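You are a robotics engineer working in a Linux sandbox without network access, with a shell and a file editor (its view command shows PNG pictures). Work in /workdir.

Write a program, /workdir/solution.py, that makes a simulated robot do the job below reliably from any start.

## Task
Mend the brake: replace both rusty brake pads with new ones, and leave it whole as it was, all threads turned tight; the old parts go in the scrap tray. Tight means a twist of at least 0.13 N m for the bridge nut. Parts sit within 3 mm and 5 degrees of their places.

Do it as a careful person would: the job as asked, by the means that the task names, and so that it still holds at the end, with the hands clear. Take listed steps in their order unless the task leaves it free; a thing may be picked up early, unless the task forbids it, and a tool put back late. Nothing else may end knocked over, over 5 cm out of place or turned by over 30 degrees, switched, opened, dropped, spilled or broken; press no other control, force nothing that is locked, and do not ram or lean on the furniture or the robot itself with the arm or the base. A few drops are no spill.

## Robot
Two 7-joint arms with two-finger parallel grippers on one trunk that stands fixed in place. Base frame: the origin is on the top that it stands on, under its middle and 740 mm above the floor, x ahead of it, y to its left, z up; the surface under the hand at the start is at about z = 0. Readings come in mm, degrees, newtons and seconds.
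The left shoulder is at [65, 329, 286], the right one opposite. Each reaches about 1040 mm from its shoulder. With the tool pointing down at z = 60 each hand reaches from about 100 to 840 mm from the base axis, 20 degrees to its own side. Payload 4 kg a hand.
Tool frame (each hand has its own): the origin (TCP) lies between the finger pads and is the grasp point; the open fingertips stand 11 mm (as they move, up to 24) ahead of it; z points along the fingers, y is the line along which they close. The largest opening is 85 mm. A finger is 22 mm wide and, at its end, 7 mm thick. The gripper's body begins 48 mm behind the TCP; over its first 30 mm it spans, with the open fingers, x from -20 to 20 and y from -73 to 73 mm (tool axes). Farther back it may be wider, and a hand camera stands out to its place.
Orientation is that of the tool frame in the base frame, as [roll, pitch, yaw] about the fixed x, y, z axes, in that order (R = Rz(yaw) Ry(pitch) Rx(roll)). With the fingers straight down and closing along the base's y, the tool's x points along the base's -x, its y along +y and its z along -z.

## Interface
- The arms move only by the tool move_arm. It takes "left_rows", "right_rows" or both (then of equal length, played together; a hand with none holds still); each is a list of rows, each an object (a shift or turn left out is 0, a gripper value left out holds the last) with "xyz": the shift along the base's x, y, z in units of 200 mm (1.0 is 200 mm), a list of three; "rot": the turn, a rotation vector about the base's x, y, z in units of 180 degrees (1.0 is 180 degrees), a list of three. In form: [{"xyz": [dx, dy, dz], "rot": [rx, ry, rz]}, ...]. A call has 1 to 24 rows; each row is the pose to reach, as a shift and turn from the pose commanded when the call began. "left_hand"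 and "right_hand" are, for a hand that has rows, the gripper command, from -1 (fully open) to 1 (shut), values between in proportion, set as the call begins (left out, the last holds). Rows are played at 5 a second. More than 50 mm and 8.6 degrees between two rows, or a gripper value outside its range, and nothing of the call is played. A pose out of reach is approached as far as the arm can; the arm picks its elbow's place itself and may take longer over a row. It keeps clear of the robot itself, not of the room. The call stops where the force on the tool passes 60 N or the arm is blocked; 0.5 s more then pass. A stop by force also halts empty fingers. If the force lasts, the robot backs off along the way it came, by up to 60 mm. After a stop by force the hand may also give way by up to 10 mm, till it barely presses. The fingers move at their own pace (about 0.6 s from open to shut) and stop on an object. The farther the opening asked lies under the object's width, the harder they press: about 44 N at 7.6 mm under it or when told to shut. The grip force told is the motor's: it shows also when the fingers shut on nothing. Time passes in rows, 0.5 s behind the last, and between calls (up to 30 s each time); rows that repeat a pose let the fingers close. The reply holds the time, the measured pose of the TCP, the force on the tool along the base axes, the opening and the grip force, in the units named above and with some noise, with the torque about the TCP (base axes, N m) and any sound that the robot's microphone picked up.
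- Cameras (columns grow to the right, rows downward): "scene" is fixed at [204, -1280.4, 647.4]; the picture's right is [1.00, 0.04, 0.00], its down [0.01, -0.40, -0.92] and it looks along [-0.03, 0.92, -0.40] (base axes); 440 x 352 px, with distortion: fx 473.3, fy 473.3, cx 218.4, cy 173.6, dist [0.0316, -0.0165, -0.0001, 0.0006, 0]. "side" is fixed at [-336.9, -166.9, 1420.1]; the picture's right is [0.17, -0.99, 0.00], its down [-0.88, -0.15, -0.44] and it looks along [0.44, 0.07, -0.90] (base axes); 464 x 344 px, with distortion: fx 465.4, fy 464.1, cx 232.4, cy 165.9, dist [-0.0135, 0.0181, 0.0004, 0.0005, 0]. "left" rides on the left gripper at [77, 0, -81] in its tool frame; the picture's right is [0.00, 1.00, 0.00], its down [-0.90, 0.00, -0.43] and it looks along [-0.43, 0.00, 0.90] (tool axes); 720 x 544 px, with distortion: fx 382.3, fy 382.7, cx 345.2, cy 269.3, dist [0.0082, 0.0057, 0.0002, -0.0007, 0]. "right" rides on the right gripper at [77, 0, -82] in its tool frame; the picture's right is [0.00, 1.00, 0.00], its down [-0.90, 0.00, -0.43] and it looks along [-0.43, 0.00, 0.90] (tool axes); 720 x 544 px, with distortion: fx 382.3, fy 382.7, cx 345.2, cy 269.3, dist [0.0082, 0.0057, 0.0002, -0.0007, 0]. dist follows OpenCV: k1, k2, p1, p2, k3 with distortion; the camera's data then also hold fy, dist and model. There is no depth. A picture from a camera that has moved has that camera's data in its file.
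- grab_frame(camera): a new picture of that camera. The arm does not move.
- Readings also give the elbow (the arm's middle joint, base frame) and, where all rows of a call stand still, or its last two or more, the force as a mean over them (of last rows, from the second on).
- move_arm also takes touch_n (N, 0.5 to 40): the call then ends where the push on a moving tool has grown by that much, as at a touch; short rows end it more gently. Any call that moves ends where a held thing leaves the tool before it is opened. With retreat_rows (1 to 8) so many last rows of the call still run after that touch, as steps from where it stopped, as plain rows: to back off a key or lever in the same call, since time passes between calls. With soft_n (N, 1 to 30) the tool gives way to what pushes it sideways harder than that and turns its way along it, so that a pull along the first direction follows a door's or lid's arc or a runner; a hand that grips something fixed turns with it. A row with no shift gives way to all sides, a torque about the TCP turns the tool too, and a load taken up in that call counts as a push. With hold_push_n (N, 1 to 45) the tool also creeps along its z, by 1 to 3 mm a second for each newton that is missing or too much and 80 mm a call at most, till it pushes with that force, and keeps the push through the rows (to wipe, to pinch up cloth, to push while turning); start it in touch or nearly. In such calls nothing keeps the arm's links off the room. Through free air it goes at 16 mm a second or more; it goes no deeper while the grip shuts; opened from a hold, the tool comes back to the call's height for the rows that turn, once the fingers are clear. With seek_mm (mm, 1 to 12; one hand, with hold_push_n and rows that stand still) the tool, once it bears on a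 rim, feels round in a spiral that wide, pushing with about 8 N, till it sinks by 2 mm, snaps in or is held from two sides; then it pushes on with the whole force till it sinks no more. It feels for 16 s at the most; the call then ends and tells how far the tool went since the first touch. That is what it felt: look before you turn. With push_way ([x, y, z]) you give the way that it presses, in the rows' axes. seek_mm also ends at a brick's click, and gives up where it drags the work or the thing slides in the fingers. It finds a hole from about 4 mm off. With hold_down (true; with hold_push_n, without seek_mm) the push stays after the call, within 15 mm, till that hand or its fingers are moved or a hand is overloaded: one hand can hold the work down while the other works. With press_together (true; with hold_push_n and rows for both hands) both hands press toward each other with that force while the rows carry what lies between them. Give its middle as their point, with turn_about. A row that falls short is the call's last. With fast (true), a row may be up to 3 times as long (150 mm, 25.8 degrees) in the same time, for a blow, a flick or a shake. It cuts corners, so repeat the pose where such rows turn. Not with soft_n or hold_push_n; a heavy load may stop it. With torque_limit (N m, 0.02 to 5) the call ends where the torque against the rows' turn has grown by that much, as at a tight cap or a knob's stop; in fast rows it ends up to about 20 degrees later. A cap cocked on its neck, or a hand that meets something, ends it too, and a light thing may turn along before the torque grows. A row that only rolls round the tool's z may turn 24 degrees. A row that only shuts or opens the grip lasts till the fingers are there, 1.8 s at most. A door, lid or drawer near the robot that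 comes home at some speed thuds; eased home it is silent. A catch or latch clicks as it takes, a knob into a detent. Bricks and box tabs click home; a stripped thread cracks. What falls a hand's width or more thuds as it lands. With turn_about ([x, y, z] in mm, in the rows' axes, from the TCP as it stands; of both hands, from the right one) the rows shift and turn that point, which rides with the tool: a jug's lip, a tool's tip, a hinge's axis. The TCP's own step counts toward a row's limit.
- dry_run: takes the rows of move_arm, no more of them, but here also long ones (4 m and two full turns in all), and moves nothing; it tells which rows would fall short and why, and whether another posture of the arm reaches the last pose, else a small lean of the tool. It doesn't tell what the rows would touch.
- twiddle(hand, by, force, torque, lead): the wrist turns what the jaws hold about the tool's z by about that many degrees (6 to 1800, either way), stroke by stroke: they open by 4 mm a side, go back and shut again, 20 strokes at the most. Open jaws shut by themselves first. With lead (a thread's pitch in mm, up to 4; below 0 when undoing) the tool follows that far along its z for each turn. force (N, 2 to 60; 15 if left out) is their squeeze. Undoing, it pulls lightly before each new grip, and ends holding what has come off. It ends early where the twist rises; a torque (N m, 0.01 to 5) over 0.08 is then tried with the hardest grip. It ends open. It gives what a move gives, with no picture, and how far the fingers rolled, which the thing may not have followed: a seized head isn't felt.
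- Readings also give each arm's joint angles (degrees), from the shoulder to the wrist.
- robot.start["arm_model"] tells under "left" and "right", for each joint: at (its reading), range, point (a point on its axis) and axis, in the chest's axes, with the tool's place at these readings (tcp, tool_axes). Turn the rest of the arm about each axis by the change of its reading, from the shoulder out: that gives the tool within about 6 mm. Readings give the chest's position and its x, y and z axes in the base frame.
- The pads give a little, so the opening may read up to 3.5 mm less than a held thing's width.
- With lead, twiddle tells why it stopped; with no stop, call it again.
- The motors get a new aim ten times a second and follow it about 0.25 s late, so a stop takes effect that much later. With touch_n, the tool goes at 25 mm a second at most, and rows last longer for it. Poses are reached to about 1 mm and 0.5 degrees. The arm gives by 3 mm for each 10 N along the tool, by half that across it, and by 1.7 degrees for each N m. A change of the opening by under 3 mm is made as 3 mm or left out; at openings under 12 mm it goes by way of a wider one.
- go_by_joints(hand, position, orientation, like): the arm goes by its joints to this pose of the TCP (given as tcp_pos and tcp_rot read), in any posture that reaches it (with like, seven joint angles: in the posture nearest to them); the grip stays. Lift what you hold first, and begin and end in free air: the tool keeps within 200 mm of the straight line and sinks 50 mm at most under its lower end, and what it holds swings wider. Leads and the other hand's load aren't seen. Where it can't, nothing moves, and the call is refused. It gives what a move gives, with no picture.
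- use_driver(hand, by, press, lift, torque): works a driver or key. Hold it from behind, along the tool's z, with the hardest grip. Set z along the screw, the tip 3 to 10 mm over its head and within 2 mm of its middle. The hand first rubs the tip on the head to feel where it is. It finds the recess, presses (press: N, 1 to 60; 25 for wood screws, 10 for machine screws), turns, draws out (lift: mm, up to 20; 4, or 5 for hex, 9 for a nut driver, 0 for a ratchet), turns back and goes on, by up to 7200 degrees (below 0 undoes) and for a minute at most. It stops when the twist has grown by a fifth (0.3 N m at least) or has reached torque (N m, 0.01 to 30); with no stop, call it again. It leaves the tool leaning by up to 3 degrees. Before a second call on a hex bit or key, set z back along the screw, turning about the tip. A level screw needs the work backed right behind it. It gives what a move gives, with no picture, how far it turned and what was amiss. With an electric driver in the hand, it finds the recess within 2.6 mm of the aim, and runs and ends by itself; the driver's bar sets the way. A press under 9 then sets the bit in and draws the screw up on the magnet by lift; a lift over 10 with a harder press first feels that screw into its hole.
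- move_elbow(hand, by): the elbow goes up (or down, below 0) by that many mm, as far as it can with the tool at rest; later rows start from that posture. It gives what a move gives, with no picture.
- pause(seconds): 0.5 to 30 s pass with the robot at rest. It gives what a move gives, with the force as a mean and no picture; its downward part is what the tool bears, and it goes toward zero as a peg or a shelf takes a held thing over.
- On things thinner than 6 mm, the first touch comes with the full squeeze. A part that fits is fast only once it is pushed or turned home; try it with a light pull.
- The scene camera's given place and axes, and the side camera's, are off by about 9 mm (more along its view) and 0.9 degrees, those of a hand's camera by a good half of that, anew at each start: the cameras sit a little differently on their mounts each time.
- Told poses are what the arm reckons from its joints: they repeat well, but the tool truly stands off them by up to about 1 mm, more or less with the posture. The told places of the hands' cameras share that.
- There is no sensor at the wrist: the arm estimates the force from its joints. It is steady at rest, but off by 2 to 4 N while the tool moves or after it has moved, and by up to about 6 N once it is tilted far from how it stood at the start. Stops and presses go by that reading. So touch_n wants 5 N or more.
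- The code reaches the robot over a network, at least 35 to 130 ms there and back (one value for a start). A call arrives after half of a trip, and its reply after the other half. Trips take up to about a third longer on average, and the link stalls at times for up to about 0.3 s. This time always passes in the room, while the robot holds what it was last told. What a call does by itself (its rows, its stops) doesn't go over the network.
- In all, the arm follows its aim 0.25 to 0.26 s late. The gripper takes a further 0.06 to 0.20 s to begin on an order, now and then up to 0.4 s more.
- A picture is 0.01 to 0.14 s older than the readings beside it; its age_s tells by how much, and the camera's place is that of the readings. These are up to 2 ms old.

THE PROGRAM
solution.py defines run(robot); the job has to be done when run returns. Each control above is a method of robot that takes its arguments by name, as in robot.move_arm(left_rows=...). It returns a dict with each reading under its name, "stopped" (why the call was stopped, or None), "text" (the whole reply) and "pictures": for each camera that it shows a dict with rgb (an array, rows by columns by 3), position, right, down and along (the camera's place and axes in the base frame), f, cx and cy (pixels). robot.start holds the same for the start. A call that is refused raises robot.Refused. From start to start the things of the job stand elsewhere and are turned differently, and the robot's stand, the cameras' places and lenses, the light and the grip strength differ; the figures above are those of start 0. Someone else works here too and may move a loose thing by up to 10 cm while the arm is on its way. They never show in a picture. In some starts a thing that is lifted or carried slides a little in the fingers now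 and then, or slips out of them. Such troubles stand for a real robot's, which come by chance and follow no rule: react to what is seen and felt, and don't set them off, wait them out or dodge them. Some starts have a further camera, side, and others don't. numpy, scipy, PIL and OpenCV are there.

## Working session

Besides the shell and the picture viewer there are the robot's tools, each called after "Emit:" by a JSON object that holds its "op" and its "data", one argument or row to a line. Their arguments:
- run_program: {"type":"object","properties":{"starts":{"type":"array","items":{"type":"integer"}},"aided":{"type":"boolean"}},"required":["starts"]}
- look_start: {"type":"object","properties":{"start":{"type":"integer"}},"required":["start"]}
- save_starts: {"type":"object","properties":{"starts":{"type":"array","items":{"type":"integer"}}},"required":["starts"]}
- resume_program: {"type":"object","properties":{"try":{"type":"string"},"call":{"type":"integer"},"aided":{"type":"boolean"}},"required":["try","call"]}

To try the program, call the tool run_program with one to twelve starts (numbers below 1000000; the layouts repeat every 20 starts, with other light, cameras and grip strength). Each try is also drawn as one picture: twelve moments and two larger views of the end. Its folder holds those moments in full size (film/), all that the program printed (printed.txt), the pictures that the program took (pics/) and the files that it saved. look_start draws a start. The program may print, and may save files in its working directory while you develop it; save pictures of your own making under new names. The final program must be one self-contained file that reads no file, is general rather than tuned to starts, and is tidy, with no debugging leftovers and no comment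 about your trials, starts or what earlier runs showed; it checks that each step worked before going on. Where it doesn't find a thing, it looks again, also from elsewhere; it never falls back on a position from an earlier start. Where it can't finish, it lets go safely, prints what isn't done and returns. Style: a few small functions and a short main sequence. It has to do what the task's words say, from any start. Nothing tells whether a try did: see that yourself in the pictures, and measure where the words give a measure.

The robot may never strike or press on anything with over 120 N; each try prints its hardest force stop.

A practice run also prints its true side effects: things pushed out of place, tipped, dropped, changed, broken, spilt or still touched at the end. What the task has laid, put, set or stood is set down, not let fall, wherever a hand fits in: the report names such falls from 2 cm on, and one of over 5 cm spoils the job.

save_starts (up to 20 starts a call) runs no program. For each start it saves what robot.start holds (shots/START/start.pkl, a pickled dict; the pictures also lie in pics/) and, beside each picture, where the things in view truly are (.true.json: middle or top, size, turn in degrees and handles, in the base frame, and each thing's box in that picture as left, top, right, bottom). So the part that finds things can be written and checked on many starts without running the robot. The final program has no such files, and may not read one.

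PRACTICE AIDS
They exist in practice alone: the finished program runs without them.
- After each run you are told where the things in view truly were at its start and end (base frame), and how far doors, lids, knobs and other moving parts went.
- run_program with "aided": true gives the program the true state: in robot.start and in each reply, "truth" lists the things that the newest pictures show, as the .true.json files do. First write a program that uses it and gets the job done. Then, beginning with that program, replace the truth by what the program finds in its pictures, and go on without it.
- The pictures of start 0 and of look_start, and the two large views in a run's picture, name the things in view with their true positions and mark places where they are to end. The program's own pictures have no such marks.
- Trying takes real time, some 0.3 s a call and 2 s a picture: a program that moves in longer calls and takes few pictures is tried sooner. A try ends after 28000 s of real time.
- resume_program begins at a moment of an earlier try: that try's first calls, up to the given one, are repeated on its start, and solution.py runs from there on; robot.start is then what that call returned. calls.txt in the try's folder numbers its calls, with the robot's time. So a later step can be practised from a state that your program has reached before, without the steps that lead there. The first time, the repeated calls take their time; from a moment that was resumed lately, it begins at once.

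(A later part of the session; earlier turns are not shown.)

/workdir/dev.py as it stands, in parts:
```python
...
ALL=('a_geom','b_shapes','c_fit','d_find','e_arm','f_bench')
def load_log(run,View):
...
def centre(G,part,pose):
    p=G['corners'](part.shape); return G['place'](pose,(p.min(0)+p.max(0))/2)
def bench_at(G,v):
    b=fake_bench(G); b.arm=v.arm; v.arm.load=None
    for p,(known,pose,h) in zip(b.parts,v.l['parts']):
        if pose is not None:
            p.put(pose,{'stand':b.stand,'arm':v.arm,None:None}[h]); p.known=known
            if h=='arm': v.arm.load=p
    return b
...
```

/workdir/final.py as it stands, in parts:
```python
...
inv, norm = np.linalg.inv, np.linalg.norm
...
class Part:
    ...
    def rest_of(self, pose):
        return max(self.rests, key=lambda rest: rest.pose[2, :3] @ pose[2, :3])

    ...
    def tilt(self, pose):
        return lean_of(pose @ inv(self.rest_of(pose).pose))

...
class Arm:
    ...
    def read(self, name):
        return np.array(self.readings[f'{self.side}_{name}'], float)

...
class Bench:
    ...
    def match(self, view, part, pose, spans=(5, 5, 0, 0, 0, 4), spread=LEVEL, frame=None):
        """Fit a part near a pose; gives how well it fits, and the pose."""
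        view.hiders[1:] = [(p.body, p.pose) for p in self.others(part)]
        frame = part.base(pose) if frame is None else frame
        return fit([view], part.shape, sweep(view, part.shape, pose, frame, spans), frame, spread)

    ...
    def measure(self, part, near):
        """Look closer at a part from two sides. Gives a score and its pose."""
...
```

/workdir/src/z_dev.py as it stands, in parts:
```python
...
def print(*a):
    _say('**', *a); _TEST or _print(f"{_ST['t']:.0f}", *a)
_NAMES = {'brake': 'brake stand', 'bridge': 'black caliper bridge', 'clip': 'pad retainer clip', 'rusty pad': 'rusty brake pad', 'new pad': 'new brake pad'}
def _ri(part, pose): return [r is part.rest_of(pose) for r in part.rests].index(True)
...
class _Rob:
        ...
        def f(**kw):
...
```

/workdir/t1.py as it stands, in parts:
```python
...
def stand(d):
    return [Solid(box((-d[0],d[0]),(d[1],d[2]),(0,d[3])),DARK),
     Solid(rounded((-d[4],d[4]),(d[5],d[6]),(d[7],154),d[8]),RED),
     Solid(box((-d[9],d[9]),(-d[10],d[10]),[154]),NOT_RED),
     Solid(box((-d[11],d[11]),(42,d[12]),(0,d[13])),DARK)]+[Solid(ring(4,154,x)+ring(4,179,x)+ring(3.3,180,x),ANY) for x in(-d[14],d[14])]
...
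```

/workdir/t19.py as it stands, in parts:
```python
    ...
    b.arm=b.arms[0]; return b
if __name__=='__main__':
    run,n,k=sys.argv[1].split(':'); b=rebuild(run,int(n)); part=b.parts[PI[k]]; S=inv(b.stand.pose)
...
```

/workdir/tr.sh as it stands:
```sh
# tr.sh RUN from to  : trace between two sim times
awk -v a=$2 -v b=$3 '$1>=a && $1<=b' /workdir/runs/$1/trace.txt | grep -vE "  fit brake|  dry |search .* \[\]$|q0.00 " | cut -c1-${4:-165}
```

```bash
cd /workdir; sh tr.sh 024_start30 640 1330 170 | grep -v search
```

```text
643 #383   load new pad q0.88 [-1.4  0.5  0.2  0.1  1.1  0.1] 
645 #385   load new pad q0.89 [ 1.8 -0.   0.2 -0.1 -1.5 -0. ] 
646 #387   load new pad q0.87 [ 0.2 -0.1  0.  -0.1 -0.3 -0. ] 
653 #391 inserted new pad 111.7 [-0.1  4.2  1.2]
655 #394   sits new pad True [0.65, 0.58, 0.74] 
655 #394 ===== mount new pad cpu 85
662 #397 choose left new pad w5 rest0>0 lean 0>0 twist 1 -53 [ 264 -154    8] [  0  12 111] cpu 88
665 #399   fit new pad z189 q0.81 lead 0.24 
665 #399 ** the new pad does not lie as it did
676 #405 choose left new pad w5 rest0>0 lean 0>0 twist 1 127 [ 261 -145    8] [  0  12 111] cpu 90
679 #407   fit new pad z189 q0.83 lead 0.40 
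684 #410   fit new pad z119 q0.85 lead 0.40 
689 #415   took new pad 4.8 [0.1 2.7 1.2]
693 #418   load new pad q0.84 [-1.6 -0.3  0.2 -0.1  1.1 -0.1] 
698 #421   load new pad q0.87 [ 2.  -0.   0.4 -0.  -1.7 -0. ] 
700 #423   load new pad q0.87 [ 0.2 -0.   0.1 -0.  -0.2 -0. ] 
706 #427 inserted new pad 111.8 [ 0.1  2.9 -0.7]
708 #430   sits new pad True [0.68, 0.53, 0.73] 
708 #430 ===== mount clip cpu 91
718 #433 choose left clip w20 rest0>0 lean 0>0 twist -39 -61 [292 117   8] [  0   0 154] cpu 92
720 #435   fit clip z144 q0.71 lead 0.05 
720 #435 ** the clip does not lie as it did
742 #450 measure clip 0.00 tilt 0 [340 119   0] 
748 #457 measure clip 0.00 tilt 0 [262 116   0] 
754 #466 measure clip 1.04 tilt 0 [291 116   0] 
772 #476 measure clip 0.68 tilt 11 [-264  -17   53] 
779 #482 measure clip 0.93 tilt 12 [-300  -18   43] 
801 #494 measure clip 0.79 tilt 1 [-301  -17   44] 
812 #501 measure clip 0.00 tilt 0 [ 32 -58   0] 
820 #510 measure clip 0.51 tilt 0 [ -6   8 174] 
839 #524 measure clip 1.03 tilt 11 [-301  -17   41] 
850 #532 measure clip 0.78 tilt 11 [-290  -19   28] 
858 #538 measure clip 0.15 tilt 0 [-65  -3  27] 
871 #548 measure clip 0.69 tilt 7 [-291  -17   46] 
878 #554 measure clip 0.79 tilt 4 [-297  -17   49] 
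889 #557 choose left clip w20 rest0>0 lean 0>0 twist -40 -61 [291 116   0] [  0   0 154] cpu 154
892 #559   fit clip z135 q0.72 lead 0.05 
892 #559 ** the clip does not lie as it did
914 #573 measure clip 0.98 tilt 0 [299 118   0] 
922 #580 measure clip 0.00 tilt 0 [330 117   0] 
928 #587 measure clip 0.82 tilt 33 [ 207 -101   17] 
944 #601 measure clip 1.20 tilt 0 [-301  -15   52] 
954 #606 choose left clip w2 rest1>1 lean 0>40 twist 75 92 [-301  -15   52] [-220  276    8] cpu 171
958 #608   fit clip z189 q0.92 lead 0.40 
963 #611   fit clip z118 q0.81 lead 0.40 
973 #616 ** the fingers did not shut squarely on the clip
1003 #632 measure clip 0.00 tilt 0 [-25 -62   0] 
1007 #638 measure clip 0.00 tilt 0 [ 48 -63   0] 
1015 #647 measure clip 0.87 tilt 0 [308 118  20] 
1022 #653 measure clip 0.93 tilt 0 [287 107  10] 
1042 #663 measure clip 0.83 tilt 4 [-286  -19   49] 
1049 #669 measure clip 1.00 tilt 0 [-287  -17   54] 
1068 #682 measure clip 0.47 tilt 0 [137 146  20] 
1076 #688 measure clip 0.50 tilt 0 [ -6   9 174] 
1095 #698 measure clip 0.00 tilt 0 [332 113   0] 
1099 #706 measure clip 0.91 tilt 0 [351 116  20] 
1119 #718 measure clip 0.94 tilt 16 [-301  -19   42] 
1128 #724 measure clip 0.78 tilt 3 [-262  -17   54] 
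1146 #735 measure clip 0.76 tilt 4 [-297  -18   54] 
1154 #741 measure clip 0.73 tilt 8 [-291  -20   47] 
1170 #747 choose left clip w2 rest1>1 lean 0>40 twist 65 -81 [-287  -17   54] [-240  226    8] cpu 245
1174 #749   fit clip z189 q0.85 lead 0.40 
1178 #752   fit clip z119 q0.80 lead 0.40 
1183 #757   took clip 1.9 [0.6 1.5 1. ]
1186 #760   load clip q0.51 [ 0.  0.  0.  0. -0.  0.] 
1195 #763   load clip q0.57 [ 1.2  1.8  1.4  0.   0.  -0. ] 
1218 #781 measure clip 1.87 tilt 0 [-227  245    0] 
1227 #784 choose left clip w20 rest0>0 lean 0>0 twist 96 -61 [-227  245    0] [  0   0 154] cpu 250
1231 #786   fit clip z135 q0.91 lead 0.05 
1236 #789   fit clip z65 q0.93 lead 0.05 
1241 #794   took clip 19.9 [1.1 2.5 2.1]
1244 #797   load clip q0.81 [-1.3 -0.2 -0.2 -0.   0.3 -0.1] 
1251 #800   load clip q0.87 [ 0.3 -0.1 -0.1 -0.   0.4 -0. ] 
1253 #802   load clip q0.87 [-0. -0. -0.  0. -0. -0.] 
1259 #806 inserted clip 154.3 [2.5 2.3 1.8]
1261 #809   sits clip True [0.93, 0.52, 0.47] 
1261 #809 ===== mount bridge cpu 253
1268 #812 choose left bridge w22 rest0>0 lean 0>0 twist -73 -55 [-41 241   0] [  0   0 156] cpu 254
1271 #814   fit bridge z136 q0.66 lead 0.40 
1275 #817   fit bridge z66 q0.77 lead 0.40 
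1280 #822 ** the fingers did not shut squarely on the bridge
1304 #836 measure bridge 1.67 tilt 0 [ 24 209   1] 
1311 #839 choose left bridge w22 rest0>0 lean 0>0 twist -66 -55 [ 24 209   1] [  0   0 156] cpu 257
1314 #841   fit bridge z136 q0.64 lead 0.05 
1318 #844   fit bridge z66 q0.77 lead 0.05 
1324 #849   took bridge 22.1 [1.1 2.3 1.7]
1327 #852   load bridge q0.85 [-0.1 -0.2  0.3 -0.1  0.4 -0.2] 
1329 #854   load bridge q0.77 [-0.1 -0.1  0.2 -0.   0.1 -0.1] 
```

```bash
cd /workdir; sh tr.sh 024_start30 395 520 170; cat t21.py; python3 t21.py 024_start30:435,466,601,608
```

```text
396 #211 choose left clip w20 rest0>0 lean 0>0 twist -62 94 [  0   0 154] [-270  180    0] cpu 17
409 #221   took clip 19.9 [-1.1  2.5  0.7]
412 #224   load clip q0.22 [ 0. -0.  0.  0. -0. -0.] 
413 #225   !! stopped in row 1 (left hand): the held thing left the tool; 
413 #225 ** the clip slipped out of the fingers
423 #233   search clip at [  0   1 399] [(1.24, ''), (0.64, '')]
427 #239 measure clip 0.68 tilt 0 [ -5  -2 174] 
442 #245 measure clip 0.00 tilt 0 [138 204  -1] 
444 #248   search clip at [230   0 400] [(1.15, ''), (1.11, '')]
450 #254 measure clip 1.03 tilt 0 [292 117   8] 
459 #260 measure clip 0.95 tilt 0 [280 116   0] 
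467 #263   search clip at [-169   81  399] [(0.6, ''), (0.36, '')]
470 #266   search clip at [ -3   0 401] [(1.17, ''), (1.16, '')]
474 #269   search clip at [  1 219 402] [(0.66, ''), (0.65, '')]
480 #275 measure clip 0.00 tilt 0 [ 39  53 154] 
482 #278   search clip at [ 250 -101  399] [(1.11, ''), (1.05, '')]
491 #285 measure clip 0.00 tilt 0 [332 112   0] 
494 #288   search clip at [-250  220  400] [(0.79, ''), (0.67, '')]
504 #296 measure clip 0.54 tilt 6 [161  62 174] 
511 #302 measure clip 0.25 tilt 0 [-54 -23  18] 
518 #308 measure clip 0.35 tilt 0 [-81 -21  18] 
from dev import *
G=load_src(*ALL); ims=[]
for a in sys.argv[1:]:
    run,ns=a.split(':')
    L,V=load_log(run,G['View']); N=[l['n'] for l in L['views']]
    for n in ns.split(','):
        n=max(k for k in N if k<=int(n)); v=V[n]; im=cv2.resize(np.ascontiguousarray(v.raw[...,::-1]),(600,453),interpolation=cv2.INTER_AREA)
        cv2.putText(im,f"{run} {n} z{v.tool[2,3]:.0f}",(3,14),0,.45,(0,255,255),1); ims.append(im)
sheet(ims,2)
```

View /workdir/v/o.png

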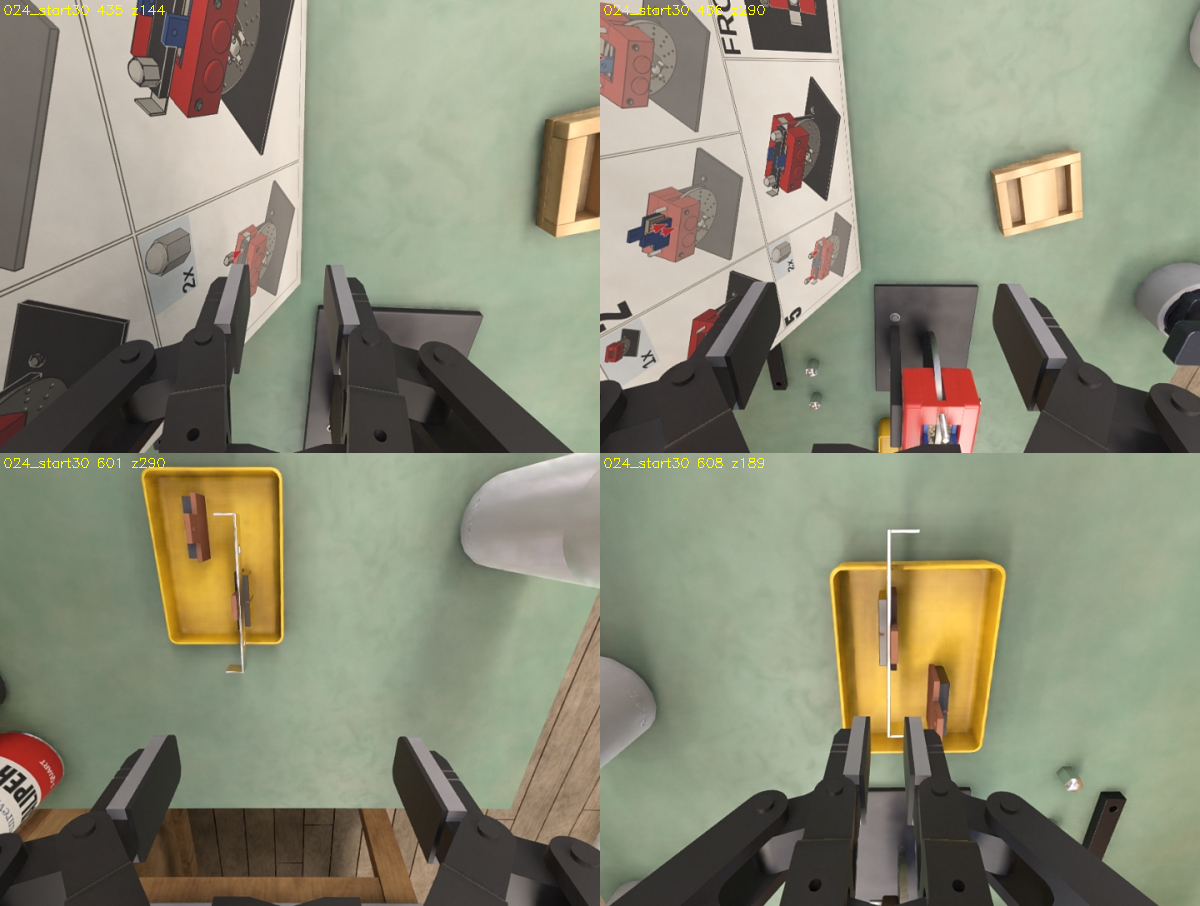

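```bash
cd /workdir; python3 t21.py 024_start30:224,233,236,239; sh tr.sh 024_start30 520 640 150 | grep -v search
```

```text
526 #317 measure clip 0.46 tilt 1 [ 22  21 189] 
526 #317 ===== scrap rusty pad cpu 72
542 #320 choose left rusty pad w5 rest0>0 lean 0>0 twist -50 75 [  0 -12 111] [-305  -14    4] cpu 75
559 #330   took rusty pad 6.8 [ 3.9  4.5 -1.2]
563 #333   load rusty pad q0.74 [-1.4 -0.3 -0.2 -0.1  0.6 -0. ] 
570 #336   load rusty pad q0.75 [-0.2  0.   0.5  0.   0.6 -0. ] 
570 #336   fit scrap tray z135 q0.58 lead 0.00 
576 #342   fit scrap tray z125 q0.71 lead 0.00 
576 #342   fit rusty pad z125 q0.88 lead 0.40 
576 #342 ===== scrap rusty pad cpu 77
586 #345 choose left rusty pad w5 rest0>0 lean 0>0 twist -53 89 [  0  12 111] [-236   29    4] cpu 80
598 #355   took rusty pad 4.8 [-2.   2.5  1.9]
603 #358   load rusty pad q0.86 [ 0.1  0.1  0.   0.   0.5 -0.1] 
610 #361   load rusty pad q0.86 [ 1.7  0.   0.   0.  -1.8 -0. ] 
610 #361   fit scrap tray z135 q0.91 lead 0.00 
616 #367   fit scrap tray z131 q0.89 lead 0.00 
616 #367   fit rusty pad z131 q0.89 lead 0.40 
616 #367 ===== mount new pad cpu 81
625 #370 choose left new pad w5 rest0>0 lean 0>0 twist -6 -50 [245 -92   8] [  0 -12 111] cpu 84
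629 #372   fit new pad z190 q0.82 lead 0.25 
633 #375   fit new pad z118 q0.85 lead 0.40 
639 #380   took new pad 4.8 [-0.5  3.8  0.8]
```

View /workdir/v/o.png

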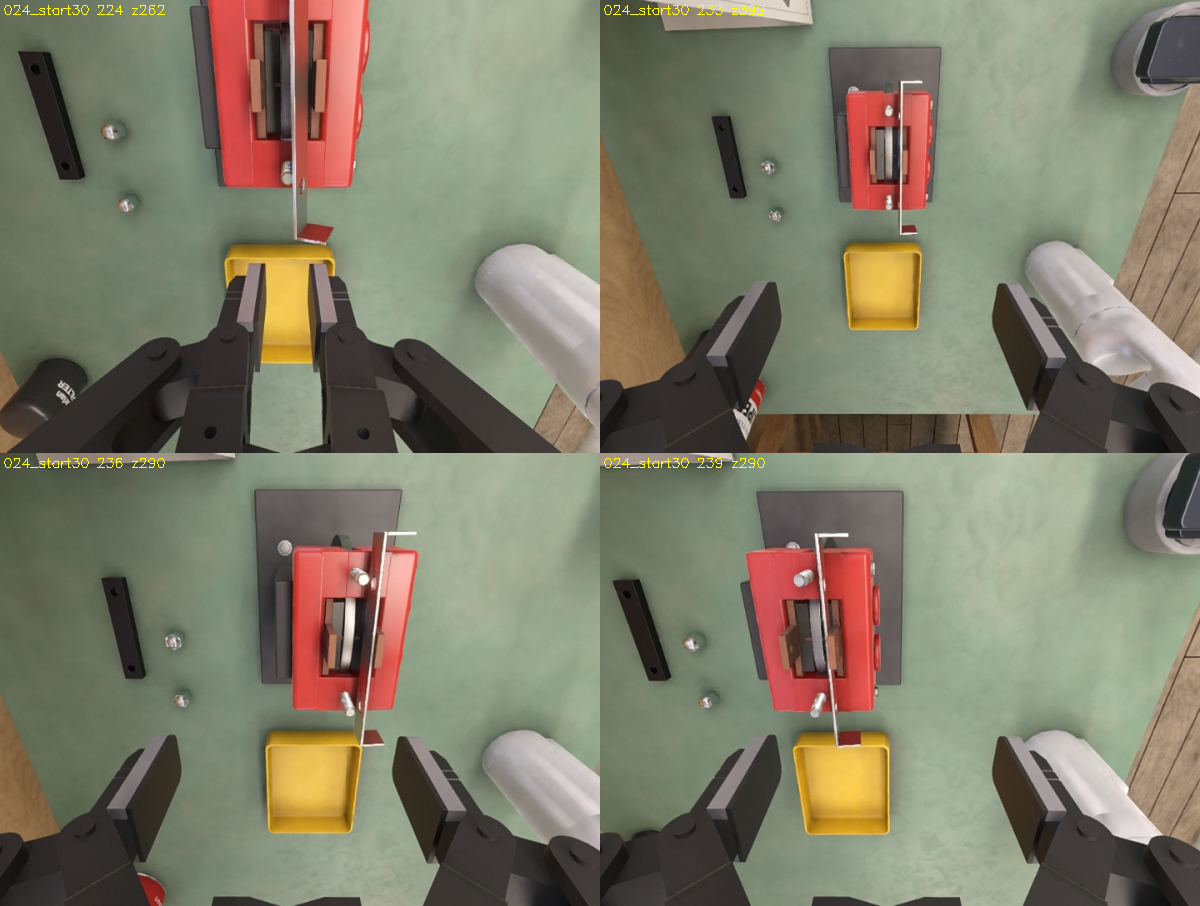

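```bash
cd /workdir; cat t22.py; cat dev.py; python3 t22.py 024_start30:236:239:3:-5:-2
```

```text
# t22.py RUN:n1:n2:part:x:y  replay measure on two views
from dev import *
G=load_src(*ALL); ims=[]; inv=np.linalg.inv
for a in sys.argv[1:]:
    run,n1,n2,k,x,y=a.split(':'); L,V=load_log(run,G['View']); vs=[V[int(n1)],V[int(n2)]]; vs[1].arm=vs[0].arm
    b=bench_at(G,vs[0]); part=b.parts[PI[k]]; it=iter(vs); b.look_down=lambda *a:next(it)
    F=b.fit_both
    def fb(vs,part,pose):
        r=F(vs,part,pose); print('  ',round(r[0],2),round(part.tilt(pose)),'>',round(part.tilt(r[1])),part.rests.index(part.rest_of(r[1])) if 0 else '',(inv(b.stand.pose)@r[1])[:3,3],[round(float(G['cover'](v,part,r[1])),2) for v in vs]); return r
    b.fit_both=fb
    s,p=b.measure(part,G['place'](b.stand.pose,(float(x),float(y),0)))
    print(a,round(s,2),'tilt',round(part.tilt(p)),(inv(b.stand.pose)@p)[:3,3],[round(G['cover'](v,part,p),2) for v in vs],[len(v.outline(part.shape,p)[0]) for v in vs])
    for v in vs: ims.append(draw(v,[(part.shape,p)],300,S=2))
    for v in vs: ims.append(cv2.resize(np.dstack([(G['patches'](v,part.colour)[0]*255).astype(np.uint8)]*3),(300,300)))
sheet(ims,4)
import pickle,glob,sys,os,json
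import numpy as np,cv2
np.set_printoptions(precision=2,suppress=True,linewidth=200)
def load_src(*names):
    g={}
    exec(''.join(open(f'/workdir/src/{n}.py').read() for n in names),g); return g
class FakeArm: pass
def cam_pose(c):
    T=np.eye(4); T[:3,:3]=np.array([c['right'],c['down'],c['along']]).T; T[:3,3]=c['position']
    u,_,v=np.linalg.svd(T[:3,:3]); T[:3,:3]=u@v; return T
def load_run(run,View):
    L=pickle.load(open(f'/workdir/runs/{run}/log.pkl','rb'))
    fs=[f for f in sorted(glob.glob(f'/workdir/runs/{run}/pics/*.png')) if '/000_' not in f]
    arms={}; out=[]
    for l,f in zip(L,fs):
        a=arms.get(l['side'])
        if a is None: a=arms[l['side']]=FakeArm(); a.mount=np.linalg.inv(l['T'])@cam_pose(l['cam']); a.told=a.mount.copy()
        a.pose=l['T']; a.opening=l['w']
        pic=dict(l['cam'],rgb=cv2.imread(f)[...,::-1]); v=View(pic,a); v.l=l; v.raw=pic['rgb']; v.f=f; out.append(v)
    return out
def draw(v,items,crop=None,S=2,size=None):
    im=cv2.resize(np.ascontiguousarray(v.raw[...,::-1]),None,fx=S,fy=S,interpolation=cv2.INTER_CUBIC); allp=[]
    for shape,pose in items:
        pts,n,t=v.outline(shape,pose); px=v.project(pts@pose[:3,:3].T+pose[:3,3]); allp.append(px)
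        for p in px: cv2.circle(im,tuple(np.round(((p+.5)*S-.5)*16).astype(int)),14,(255,255,0),-1,cv2.LINE_AA,4)
    if crop:
        p=np.vstack(allp); c=(p.min(0)+p.max(0))/2 if len(p) else np.array([360,272]); h=int((np.ptp(p,axis=0).max()/2+15)*S) if len(p) else 200
        im=cv2.resize(cv2.getRectSubPix(im,(2*h,2*h),tuple(map(float,c*S))),(crop,crop),interpolation=cv2.INTER_AREA)
    return im
def sheet(ims,cols,f='/workdir/v/o.png'):
    ims=list(ims)
    while len(ims)%cols: ims.append(ims[0]*0)
    cv2.imwrite(f,np.vstack([np.hstack(ims[i:i+cols]) for i in range(0,len(ims),cols)]))
def bundle(G,groups,make,d,dspread,reaches=(6,4,3,2,2),mount=True,pspread=(3,3,0,0,0,2),noise=(.4,.4,.4,.06,.06,.06)):
    """groups: list of [pose, views]; make(d)->shape. Fits dims, group poses, mounts, per view noise"""
    from scipy.spatial import cKDTree
    moved,place=G['moved'],G['place']
    d=np.array(d,float); d0=d.copy(); dspread=np.array(dspread,float)
    arms=list({id(v.arm):v.arm for _,vs in groups for v in vs}.values())
    allv=[(gi,v) for gi,(_,vs) in enumerate(groups) for v in vs]
    K=len(d); n=K+6*len(arms)+6*len(groups)+6*len(allv)
    sc=np.r_[dspread,np.tile((5,5,5,1,1,1) if mount else (0,)*6,len(arms)),np.tile(pspread,len(groups)),np.tile(noise,len(allv))]
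    x=np.zeros(n); m0=[a.mount.copy() for a in arms]; p0=[g[0].copy() for g in groups]; t0=[v.tool.copy() for _,v in allv]
    for reach in reaches:
        S=make(d); Sd=[make(d+.1*np.eye(K)[k]) for k in range(K)]
        J=[];r=[];w=[]
        for vi,(gi,v) in enumerate(allv):
            P=groups[gi][0]; pts,nr,tg,cl=v.edges(S,P,reach)
            if len(pts)==0: continue
            f=lambda p,P=P,C=v.camera:((v.project(place(P,p),C)-tg)*nr).sum(1)
            r0=f(pts); j=np.zeros((len(pts),n))
            # derivative of each point by dims: from the segment it lies on
            allp=np.vstack([s.points for s in S if s.tint is not None]); own=np.concatenate([[i]*len(s.points) for i,s in enumerate(S) if s.tint is not None])
            segs=[];off=0
            for s in S:
                if s.tint is None: continue
                lp=cv2.convexHull(v.project(place(P,s.points)).astype(np.float32),returnPoints=False)[:,0]+off; off+=len(s.points); segs+=list(zip(lp,np.roll(lp,-1)))
            segs=np.array(segs); A,Bq=allp[segs[:,0]],allp[segs[:,1]]
            t=(((pts[:,None]-A)*(Bq-A)).sum(2)/(((Bq-A)**2).sum(1)+1e-9)).clip(0,1); e=np.linalg.norm(A+t[...,None]*(Bq-A)-pts[:,None],axis=2); b=e.argmin(1); t=t[np.arange(len(b)),b][:,None]
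            for k in range(K):
                if dspread[k]:
                    ap=np.vstack([s.points for s in Sd[k] if s.tint is not None]); j[:,k]=(f(ap[segs[b,0]]*(1-t)+ap[segs[b,1]]*t)-r0)/.1
            ai=[id(a) for a in arms].index(id(v.arm))
            for k in range(6):
                E=moved(.05*np.eye(6)[k])
                j[:,K+6*ai+k]=(f(pts,C=v.camera@E)-r0)/.05
                j[:,K+6*len(arms)+6*gi+k]=(f(pts,P=P@E)-r0)/.05
                j[:,K+6*len(arms)+6*len(groups)+6*vi+k]=(f(pts,C=v.tool@E@v.arm.mount)-r0)/.05
            J.append(j);r.append(r0);w.append(cl)
        J=np.vstack(J);r=np.concatenate(r);w=np.concatenate(w); fr=np.flatnonzero(sc); J=J[:,fr]; ch=np.zeros(len(fr))
        for width in np.geomspace(reach,reach/4,5):
            W=J.T*w/(1+((r+J@ch)/width)**2)**2
            ch=-np.linalg.solve(W@J+np.diag(sc[fr]**-2.),W@r+x[fr]/sc[fr]**2)
        x[fr]+=ch; d=d0+x[:K]
        for i,a in enumerate(arms): a.mount=m0[i]@moved(x[K+6*i:K+6*i+6])
        o=K+6*len(arms)
        for i,g in enumerate(groups): g[0]=p0[i]@moved(x[o+6*i:o+6*i+6])
        o+=6*len(groups)
        for i,(_,v) in enumerate(allv): v.tool=t0[i]@moved(x[o+6*i:o+6*i+6])
    e=r+J@ch
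    print('dims',d,'inl',np.mean(np.abs(e)<1).round(2),'med',np.median(np.abs(e)).round(2))
    for (_,v),t in zip(allv,t0): v.fixed=v.tool; v.tool=t
    return d,x[o:].reshape(-1,6)
def truth(v,name,near=None):
    L=[t for t in v.l['truth'] if t['name']==name]
    if not L: return None
    t=min(L,key=lambda t:0 if near is None else np.linalg.norm(np.array(t['centre'])-near))
    a=np.radians(t['yaw']); T=np.eye(4); T[:2,:2]=[[np.cos(a),-np.sin(a)],[np.sin(a),np.cos(a)]]; T[:3,3]=[*t['centre'][:2],t['foot_top_z'][0]]; return T
ALL=('a_geom','b_shapes','c_fit','d_find','e_arm','f_bench')
def load_log(run,View):
    L=pickle.load(open(f'/workdir/runs/{run}/log.pkl','rb'))
    fs=[f for f in sorted(glob.glob(f'/workdir/runs/{run}/pics/*.png')) if '/000_' not in f]; fs.sort(key=lambda f:int(f.split('/')[-1].split('_')[0]))
    V={}
    class Lazy(dict):
        def __missing__(s,n):
            l,f=V[n]; a=FakeArm(); a.mount=l['mount']; a.pose=l['T']; a.opening=l['w']; a.calibrated=True
            pic=dict(l['cam'],rgb=cv2.imread(f)[...,::-1]); v=View(pic,a); v.l=l; v.raw=pic['rgb']; v.f=f; v.n=n; return v
    for l,f in zip(L['views'],fs): V[l['n']]=(l,f)
    return L,Lazy()
def shapes(G): return {'brake':G['STAND'],'scrap tray':G['TRAY'],'bridge':G['BRIDGE'],'clip':G['CLIP'],'bridge nut':G['NUT'],'rusty pad':G['pad_shape'](G['ANY']),'new pad':G['pad_shape'](G['BLUE'])}
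def fit_image(G,V,f,size=390,pose=None):
    S=shapes(G); v=V[f['n']]; v.hiders[1:]=[(S[n],p) for n,p in f['hiders'] if n!='scrap tray']
    im=draw(v,[(S[f['name']],f['pose'] if pose is None else pose)],size,S=3); cv2.putText(im,f"{v.f.split('/')[3]} #{f['n']} q{f['q']:.2f}",(3,14),0,.5,(0,255,255),1); return im
def fake_bench(G):
    b=G['Bench'].__new__(G['Bench']); A=G['Arm']; G['Arm']=lambda *a:FakeArm()
    class R: start={}
    b.__init__(R); G['Arm']=A; return b
def centre(G,part,pose):
    p=G['corners'](part.shape); return G['place'](pose,(p.min(0)+p.max(0))/2)
def bench_at(G,v):
    b=fake_bench(G); b.arm=v.arm; v.arm.load=None
    for p,(known,pose,h) in zip(b.parts,v.l['parts']):
        if pose is not None:
            p.put(pose,{'stand':b.stand,'arm':v.arm,None:None}[h]); p.known=known
            if h=='arm': v.arm.load=p
    return b
PI=dict(stand=0,tray=1,bridge=2,clip=3,nut0=4,nut1=5,old0=6,old1=7,new0=8,new1=9)Traceback (most recent call last):
  File "/workdir/t22.py", line 6, in <module>
    b=bench_at(G,vs[0]); part=b.parts[PI[k]]; it=iter(vs); b.look_down=lambda *a:next(it)
                                      ~~^^^
KeyError: '3'
```

```bash
cd /workdir; python3 t22.py 024_start30:236:239:clip:-5:-2
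```

```text
   0.36 0 > 0  [ 20.79 -16.03 164.12] [0.23, -0.12]
   0.58 0 > 0  [ 19.77 -14.93 175.71] [0.25, 0.08]
   0.68 0 > 0  [ -4.59  -2.41 174.12] [0.09, 0.24]
   0.36 0 > 0  [ -9.27   0.02 154.12] [0.16, 0.07]
   0.3 0 > 0  [ -5.67 -43.07  17.62] [0.02, -0.0]
   0.2 0 > 0  [ 21.49   4.54 174.12] [0.14, -0.06]
   0.83 27 > 27  [ 17.62 -16.93 166.45] [0.4, 0.0]
   0.83 27 > 27  [ 17.62 -16.93 166.45] [0.4, 0.0]
   0.71 27 > 26  [ 16.55 -11.65 183.64] [0.33, 0.21]
   0.72 27 > 26  [ 18.23 -11.53 184.37] [0.32, 0.21]
   0.36 0 > 0  [ 20.79 -16.03 164.12] [0.23, -0.12]
   0.58 0 > 0  [ 19.77 -14.93 175.71] [0.25, 0.08]
024_start30:236:239:clip:-5:-2 0.68 tilt 0 [ -4.59  -2.41 174.12] [np.float32(0.09), np.float32(0.24)] [148, 146]
```

View /workdir/v/o.png

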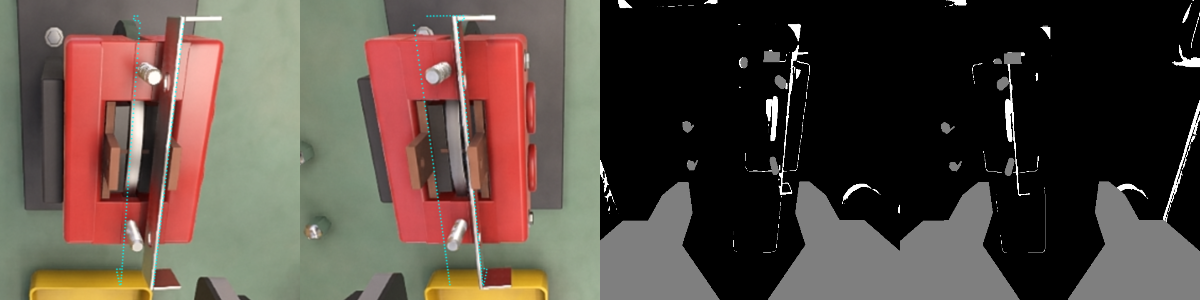

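```bash
cd /workdir; cat t18.py; ls runs | sed 's/_.*//' | uniq -c | tr '\n' ' '; echo; grep -h "measure clip" runs/0{1[5-9],2[0-4]}_*/trace.txt | wc -l; grep "measure clip" runs/0{1[5-9],2[0-3]}_*/trace.txt | sed 's/runs.//; s/.trace.txt:/ /; s/measure clip//' | awk '$4>.6' | cut -c1-110
```

```text
from dev import *
import time,collections
G=load_src(*ALL); stats=collections.defaultdict(list)
for run in sys.argv[1:]:
    L,V=load_log(run,G['View'])
    for line in open(f'runs/{run}/trace.txt'):
        if '  fit ' not in line: continue
        n=int(line.split()[1][1:]); name=line.split('  fit ')[1].split(' z')[0]
        v=V[n]; b=bench_at(G,v); ps=[p for p in b.parts if p.name==name and p.known and p.holder is not v.arm]
        if not ps: continue
        part=min(ps,key=lambda p:G['apart'](p.pose,v.tool))
        if part.holder is b.stand: continue
        calls=[]; S=b.search
        def search(*a): r=S(*a); calls.append(round(r[0][0],2) if r else None); return r
        b.search=search; before=part.pose; t=time.process_time(); res=''
        try: b.track(v,part)
        except G['Trouble'] as e: res=str(e)
        q,p=b.match(v,part,part.pose,(.1,.1,0,0,0,0)); c=G['cover'](v,part,part.pose)
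        stats[name].append((q,c,len(calls),time.process_time()-t))
        if res or not part.upright and name=='bridge nut': print(run,n,name,f'z{v.tool[2,3]:.0f} q{q:.2f} c{c:.2f}',calls,res,f'lead {part.lead:.2f}',part.known,G['step_of'](np.linalg.inv(before)@part.pose).round(1))
for k,s in stats.items(): s=np.array(s); print(k,len(s),'q',np.percentile(s[:,0],[0,10,50]),'cover',np.percentile(s[:,1],[0,10,50]),'searches',s[:,2].sum(),'cpu',s[:,3].sum().round(1))
      1 002       1 003       1 004       1 005       1 006       1 007       2 008       8 009       2 010       4 011       8 012      12 013       8 014       3 015       7 016       1 017       6 018       4 019       4 020       3 021       4 022       4 023      10 024 
150
018_start19 689 #424  1.86 [-91 293   0] 
018_start19 726 #455  1.87 [-50 132   0] 
018_start21 460 #255  1.84 [-104  277    4] err [-0.5  0.4  3.8] 0.0
018_start21 951 #579  1.86 [-105  276    0] err [-1.   0.4  0. ] -0.1
018_start22 683 #444  1.64 [-70  82   6] err [-2.4 -0.1 -1.3] 0.1 TILT 13
021_start12 683 #449  1.88 tilt 0 [-173  102    0] err [-0.8  0.7  0. ] 0.5
021_start7 756 #463  1.37 tilt 82 [-63 214  15] err [-1.8  0.2  3.9] rest2 TILT 90
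022_start4 767 #498  1.36 tilt 0 [-58 105  10] err [ 0.1 -0.2  0. ] rest1 TILT 90
022_start4 851 #560  1.82 tilt 0 [-309  164    0] err [ 0.5 -0.   0. ] -0.5
022_start4 919 #605  1.88 tilt 0 [-280  170    0] err [1.2 0.7 0. ] 0.6
022_start4 1020 #670  1.34 tilt 0 [-33   0 183] err [-20.7  21.6 -17.5] rest2
022_start4 1090 #719  1.87 tilt 0 [-143  299    0] err [ 0.1 -0.   0. ] -0.4
022_start4 1131 #750  1.66 tilt 4 [-155  298    4] err [-1.   0.4  3.4] -0.4
022_start4 1222 #802  1.81 tilt 0 [-335  169    0] err [0.1 0.4 0. ] 0.1
022_start4 1270 #832  1.86 tilt 0 [-255  162    0] err [0.4 0.6 0. ] -0.1
022_start4 1372 #899  1.68 tilt 0 [-63 110   0] err [-1.4 -1.4 -4. ] -1.1 TILT 7
022_start4 1411 #930  1.83 tilt 0 [-68 102   0] err [ 0.7 -0.4  0. ] 0.1
022_start4 1492 #994  1.82 tilt 0 [ 59 150   0] err [ 0.4 -0.   0. ] -0.5
022_start4 1535 #1025  1.08 tilt 0 [203 185  10] err [141.3 -88.7   0. ] rest1 TILT 90
022_start4 1552 #1038  0.73 tilt 44 [208 -46  12] err [ -32.  -265.5    8.8] -28.2 TILT 90
022_start4 1578 #1052  0.85 tilt 0 [228 190  10] err [ 162.2 -102.4    0. ] rest1 TILT 90
022_start4 1591 #1061  0.82 tilt 0 [226 190  10] err [ 160.7 -101.8    0. ] rest1 TILT 90
022_start4 1603 #1068  1.03 tilt 23 [237 190  15] err [ 168.6 -110.2    0.6] rest1 TILT 90
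022_start4 1641 #1095  0.81 tilt 0 [ 97 178  10] err [ 61.5 -19.1  -0. ] rest1 TILT 90
022_start4 1724 #1147  0.87 tilt 27 [272 -84  33] err [ -10.  -326.4   18.5] rest1 TILT 90
022_start4 1732 #1153  0.92 tilt 25 [272 -86  16] err [ -11.6 -328.1    1.9] rest1 TILT 90
022_start4 1746 #1162  1.13 tilt 0 [210 186  10] err [146.7 -93.6  -0. ] rest1 TILT 90
022_start4 1791 #1195  1.11 tilt 0 [ 37 165  10] err [ 9.7 15.   0. ] rest1 TILT 90
022_start4 1803 #1204  1.09 tilt 0 [171 185  10] err [105.1 -81.2   0. ] rest1 TILT 90
022_start4 1848 #1237  0.65 tilt 0 [187 186  10] err [117.3 -92.    0. ] rest1 TILT 90
022_start4 1855 #1243  1.10 tilt 31 [196 189  18] err [137.8 -81.6   2.8] rest1 TILT 90
022_start4 1920 #1294  0.86 tilt 25 [265 -95  17] err [ -16.7 -346.5    2.7] rest1 TILT 90
022_start4 1934 #1303  1.05 tilt 0 [178 192   0] err [121.8 -74.   -0. ] 0.2 TILT 90
022_start4 1943 #1309  1.09 tilt 0 [207 185  10] err [143.8 -91.7   0. ] rest1 TILT 90
022_start4 1976 #1328  1.00 tilt 0 [206 194   0] err [142.9 -92.4  -0. ] 0.2 TILT 90
022_start4 1986 #1334  0.87 tilt 27 [269 -88  34] err [ -14.4 -327.7   19.2] rest1 TILT 90
022_start4 2016 #1355  1.02 tilt 0 [144 183  10] err [ 85.3 -63.7   0. ] rest1 TILT 90
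022_start4 2028 #1364  0.97 tilt 0 [163 185  10] err [ 99.3 -75.7   0. ] rest1 TILT 90
022_start4 2048 #1379  1.18 tilt 0 [202 185  10] err [140.1 -88.5   0. ] rest1 TILT 90
022_start4 2054 #1385  0.84 tilt 0 [202 194   0] err [140.3 -88.7   0. ] 0.3 TILT 90
022_start4 2081 #1407  1.03 tilt 0 [163 184  10] err [ 99.2 -76.2   0. ] rest1 TILT 90
022_start4 2121 #1429  0.88 tilt 25 [266 -93  15] err [ -14.6 -345.8    0.1] rest1 TILT 90
022_start4 2132 #1438  1.09 tilt 0 [299 194  10] err [ 202.4 -165.4    0. ] rest1 TILT 90
022_start4 2141 #1444  1.12 tilt 0 [208 185  10] err [144.3 -92.1   0. ] rest1 TILT 90
022_start4 2150 #1450  1.12 tilt 0 [211 186  10] err [146.8 -93.6   0. ] rest1 TILT 90
022_start4 2170 #1461  1.11 tilt 0 [208 186  10] err [145.3 -91.3  -0. ] rest1 TILT 90
022_start4 2178 #1467  0.69 tilt 0 [262 -92  20] err [ -19.6 -333.4    0. ] rest2 TILT 90
022_start4 2214 #1497  0.63 tilt 36 [ 43 176  33] err [18.6 15.6 14.9] rest2 TILT 90
022_start4 2323 #1576  1.04 tilt 0 [180 184  10] err [124.2 -73.8   0. ] rest1 TILT 90
022_start4 2365 #1598  0.85 tilt 25 [ 262 -101   22] err [ -22.8 -349.     7.7] rest1 TILT 90
022_start4 2377 #1607  1.07 tilt 0 [210 186  10] err [146.7 -93.4   0. ] rest1 TILT 90
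022_start4 2385 #1613  1.12 tilt 0 [211 185  10] err [147.  -93.9  -0. ] rest1 TILT 90
022_start4 2392 #1619  1.09 tilt 0 [205 185  10] err [142.9 -90.2   0. ] rest1 TILT 90
022_start4 2423 #1644  1.06 tilt 0 [ 38 168  10] err [-0.8  0.3  0. ] rest1 TILT 90
022_start4 2457 #1668  0.99 tilt 0 [201 193   0] err [138.6 -89.1   0. ] 0.1 TILT 90
022_start4 2477 #1685  1.12 tilt 32 [195 189  18] err [137.3 -81.2   2.6] rest1 TILT 90
022_start4 2487 #1697  0.95 tilt 24 [148 184  16] err [101.2 -51.1   1.5] rest1 TILT 90
022_start4 2543 #1742  0.87 tilt 26 [272 -83  32] err [  -9.8 -326.3   17.6] rest1 TILT 90
022_start4 2561 #1757  1.14 tilt 0 [207 185  10] err [144.  -91.8  -0. ] rest1 TILT 90
022_start4 2568 #1763  1.04 tilt 0 [179 192   0] err [122.5 -74.5   0. ] 0.2 TILT 90
022_start4 2593 #1782  0.95 tilt 0 [ 98 178  10] err [ 62.1 -19.7  -0. ] rest1 TILT 90
022_start7 870 #523  1.78 tilt 0 [-42  42 154] err [-0.1 -0.5  0. ] -0.4
022_start7 966 #585  1.68 tilt 0 [-216  229    0] err [0.2 0.2 0. ] -0.1
022_start7 1053 #648  1.84 tilt 0 [-119  142    0] err [-0.7 -1.2  0. ] -0.5
022_start7 1101 #679  1.32 tilt 12 [-124  145   11] err [-1.7 -0.2 -1.5] rest1 TILT 90
```

```bash
cd /workdir; rm -rf src_v2; cp -r src src_v2; cat sub.py; nproc; cat > t24.py <<'E'
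# t24.py SRC name RUNS... : replay all measures of a part; prints old and new score with the truth's error
from dev import *
from multiprocessing import Pool
src,name=sys.argv[1:3]; G={}; exec(''.join(open(f'/workdir/{src}/{n}.py').read() for n in ALL),G); inv=np.linalg.inv
import re
TN={'bridge':'black caliper bridge','clip':'pad retainer clip','rusty pad':'rusty brake pad','new pad':'new brake pad'}
def one(job):
    run,n,old,rel=job; L,V=load_log(run,G['View']); N=[l['n'] for l in L['views']]; i=N.index(n)
    vs=[V[N[i-1]],V[n]]; vs[1].arm=vs[0].arm; b=bench_at(G,vs[0])
    part=[p for p in b.parts if p.name==name and not p.known][0]; it=iter(vs); b.look_down=lambda *a:next(it)
    s,p=b.measure(part,G['place'](b.stand.pose,rel))
    T=[t for v in vs for t in v.l['truth'] or [] if t['name']==TN.get(name,name)]
    err=min([np.linalg.norm(centre(G,part,p)-t['centre']) for t in T],default=-1)
    return run,n,old,float(s),float(err),round(part.tilt(p)),[r is part.rest_of(p) for r in part.rests].index(True),(inv(b.stand.pose)@p)[:3,3].round().astype(int).tolist(),[round(float(G['cover'](v,part,p)),2) for v in vs]
jobs=[]
for run in sys.argv[3:]:
    for line in open(f'runs/{run}/trace.txt'):
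        m=re.match(rf'\d+ #(\d+) measure {name} ([\d.-]+) .*?\[(.*?)\]',line)
        if m and float(m[2])>.5: jobs.append((run,int(m[1]),float(m[2]),[float(x) for x in m[3].split()]))
if __name__=='__main__':
    with Pool(os.cpu_count()) as P: R=P.map(one,jobs,1)
    pickle.dump(R,open(f'/tmp/m_{src}_{name.replace(" ","")}.pkl','wb'))
E
cat > t25.py <<'E'
import pickle,sys
name=sys.argv[1]; A,B=[pickle.load(open(f'/tmp/m_{s}_{name}.pkl','rb')) for s in ('src_v2','src')]
false=[]
for a,b in zip(A,B):
    if min(a[4],b[4])>25: false.append((round(a[3],2),round(b[3],2))); continue
    if len(sys.argv)>2 and abs(a[3]-b[3])<.1 and abs(a[4]-b[4])<2: continue
    print(a[0],a[1],f'{a[3]:.2f} e{a[4]:.0f} -> {b[3]:.2f} e{b[4]:.0f} tilt{b[5]} rest{b[6]}',b[7],b[8])
print('false old',sorted((f[0] for f in false),reverse=True)[:14],'\nfalse new',sorted((f[1] for f in false),reverse=True)[:14],len(false))
E
export OMP_NUM_THREADS=1 OPENBLAS_NUM_THREADS=1; time python3 t24.py src_v2 clip $(ls runs | grep -E "^0(18|19|2[0-4])_")
```

```text
def sub(f,a,b):
    f='/workdir/src/'+f+'.py'; s=open(f).read(); assert s.count(a)==1,(f,a,s.count(a)); open(f,'w').write(s.replace(a,b))
def block(f,a,b,new):
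    f='/workdir/src/'+f+'.py'; s=open(f).read(); i=s.index(a); j=s.index(b,i+1); open(f,'w').write(s[:i]+new+s[j:])
2
real	2m56.308s
user	5m48.111s
sys	0m0.596s
```

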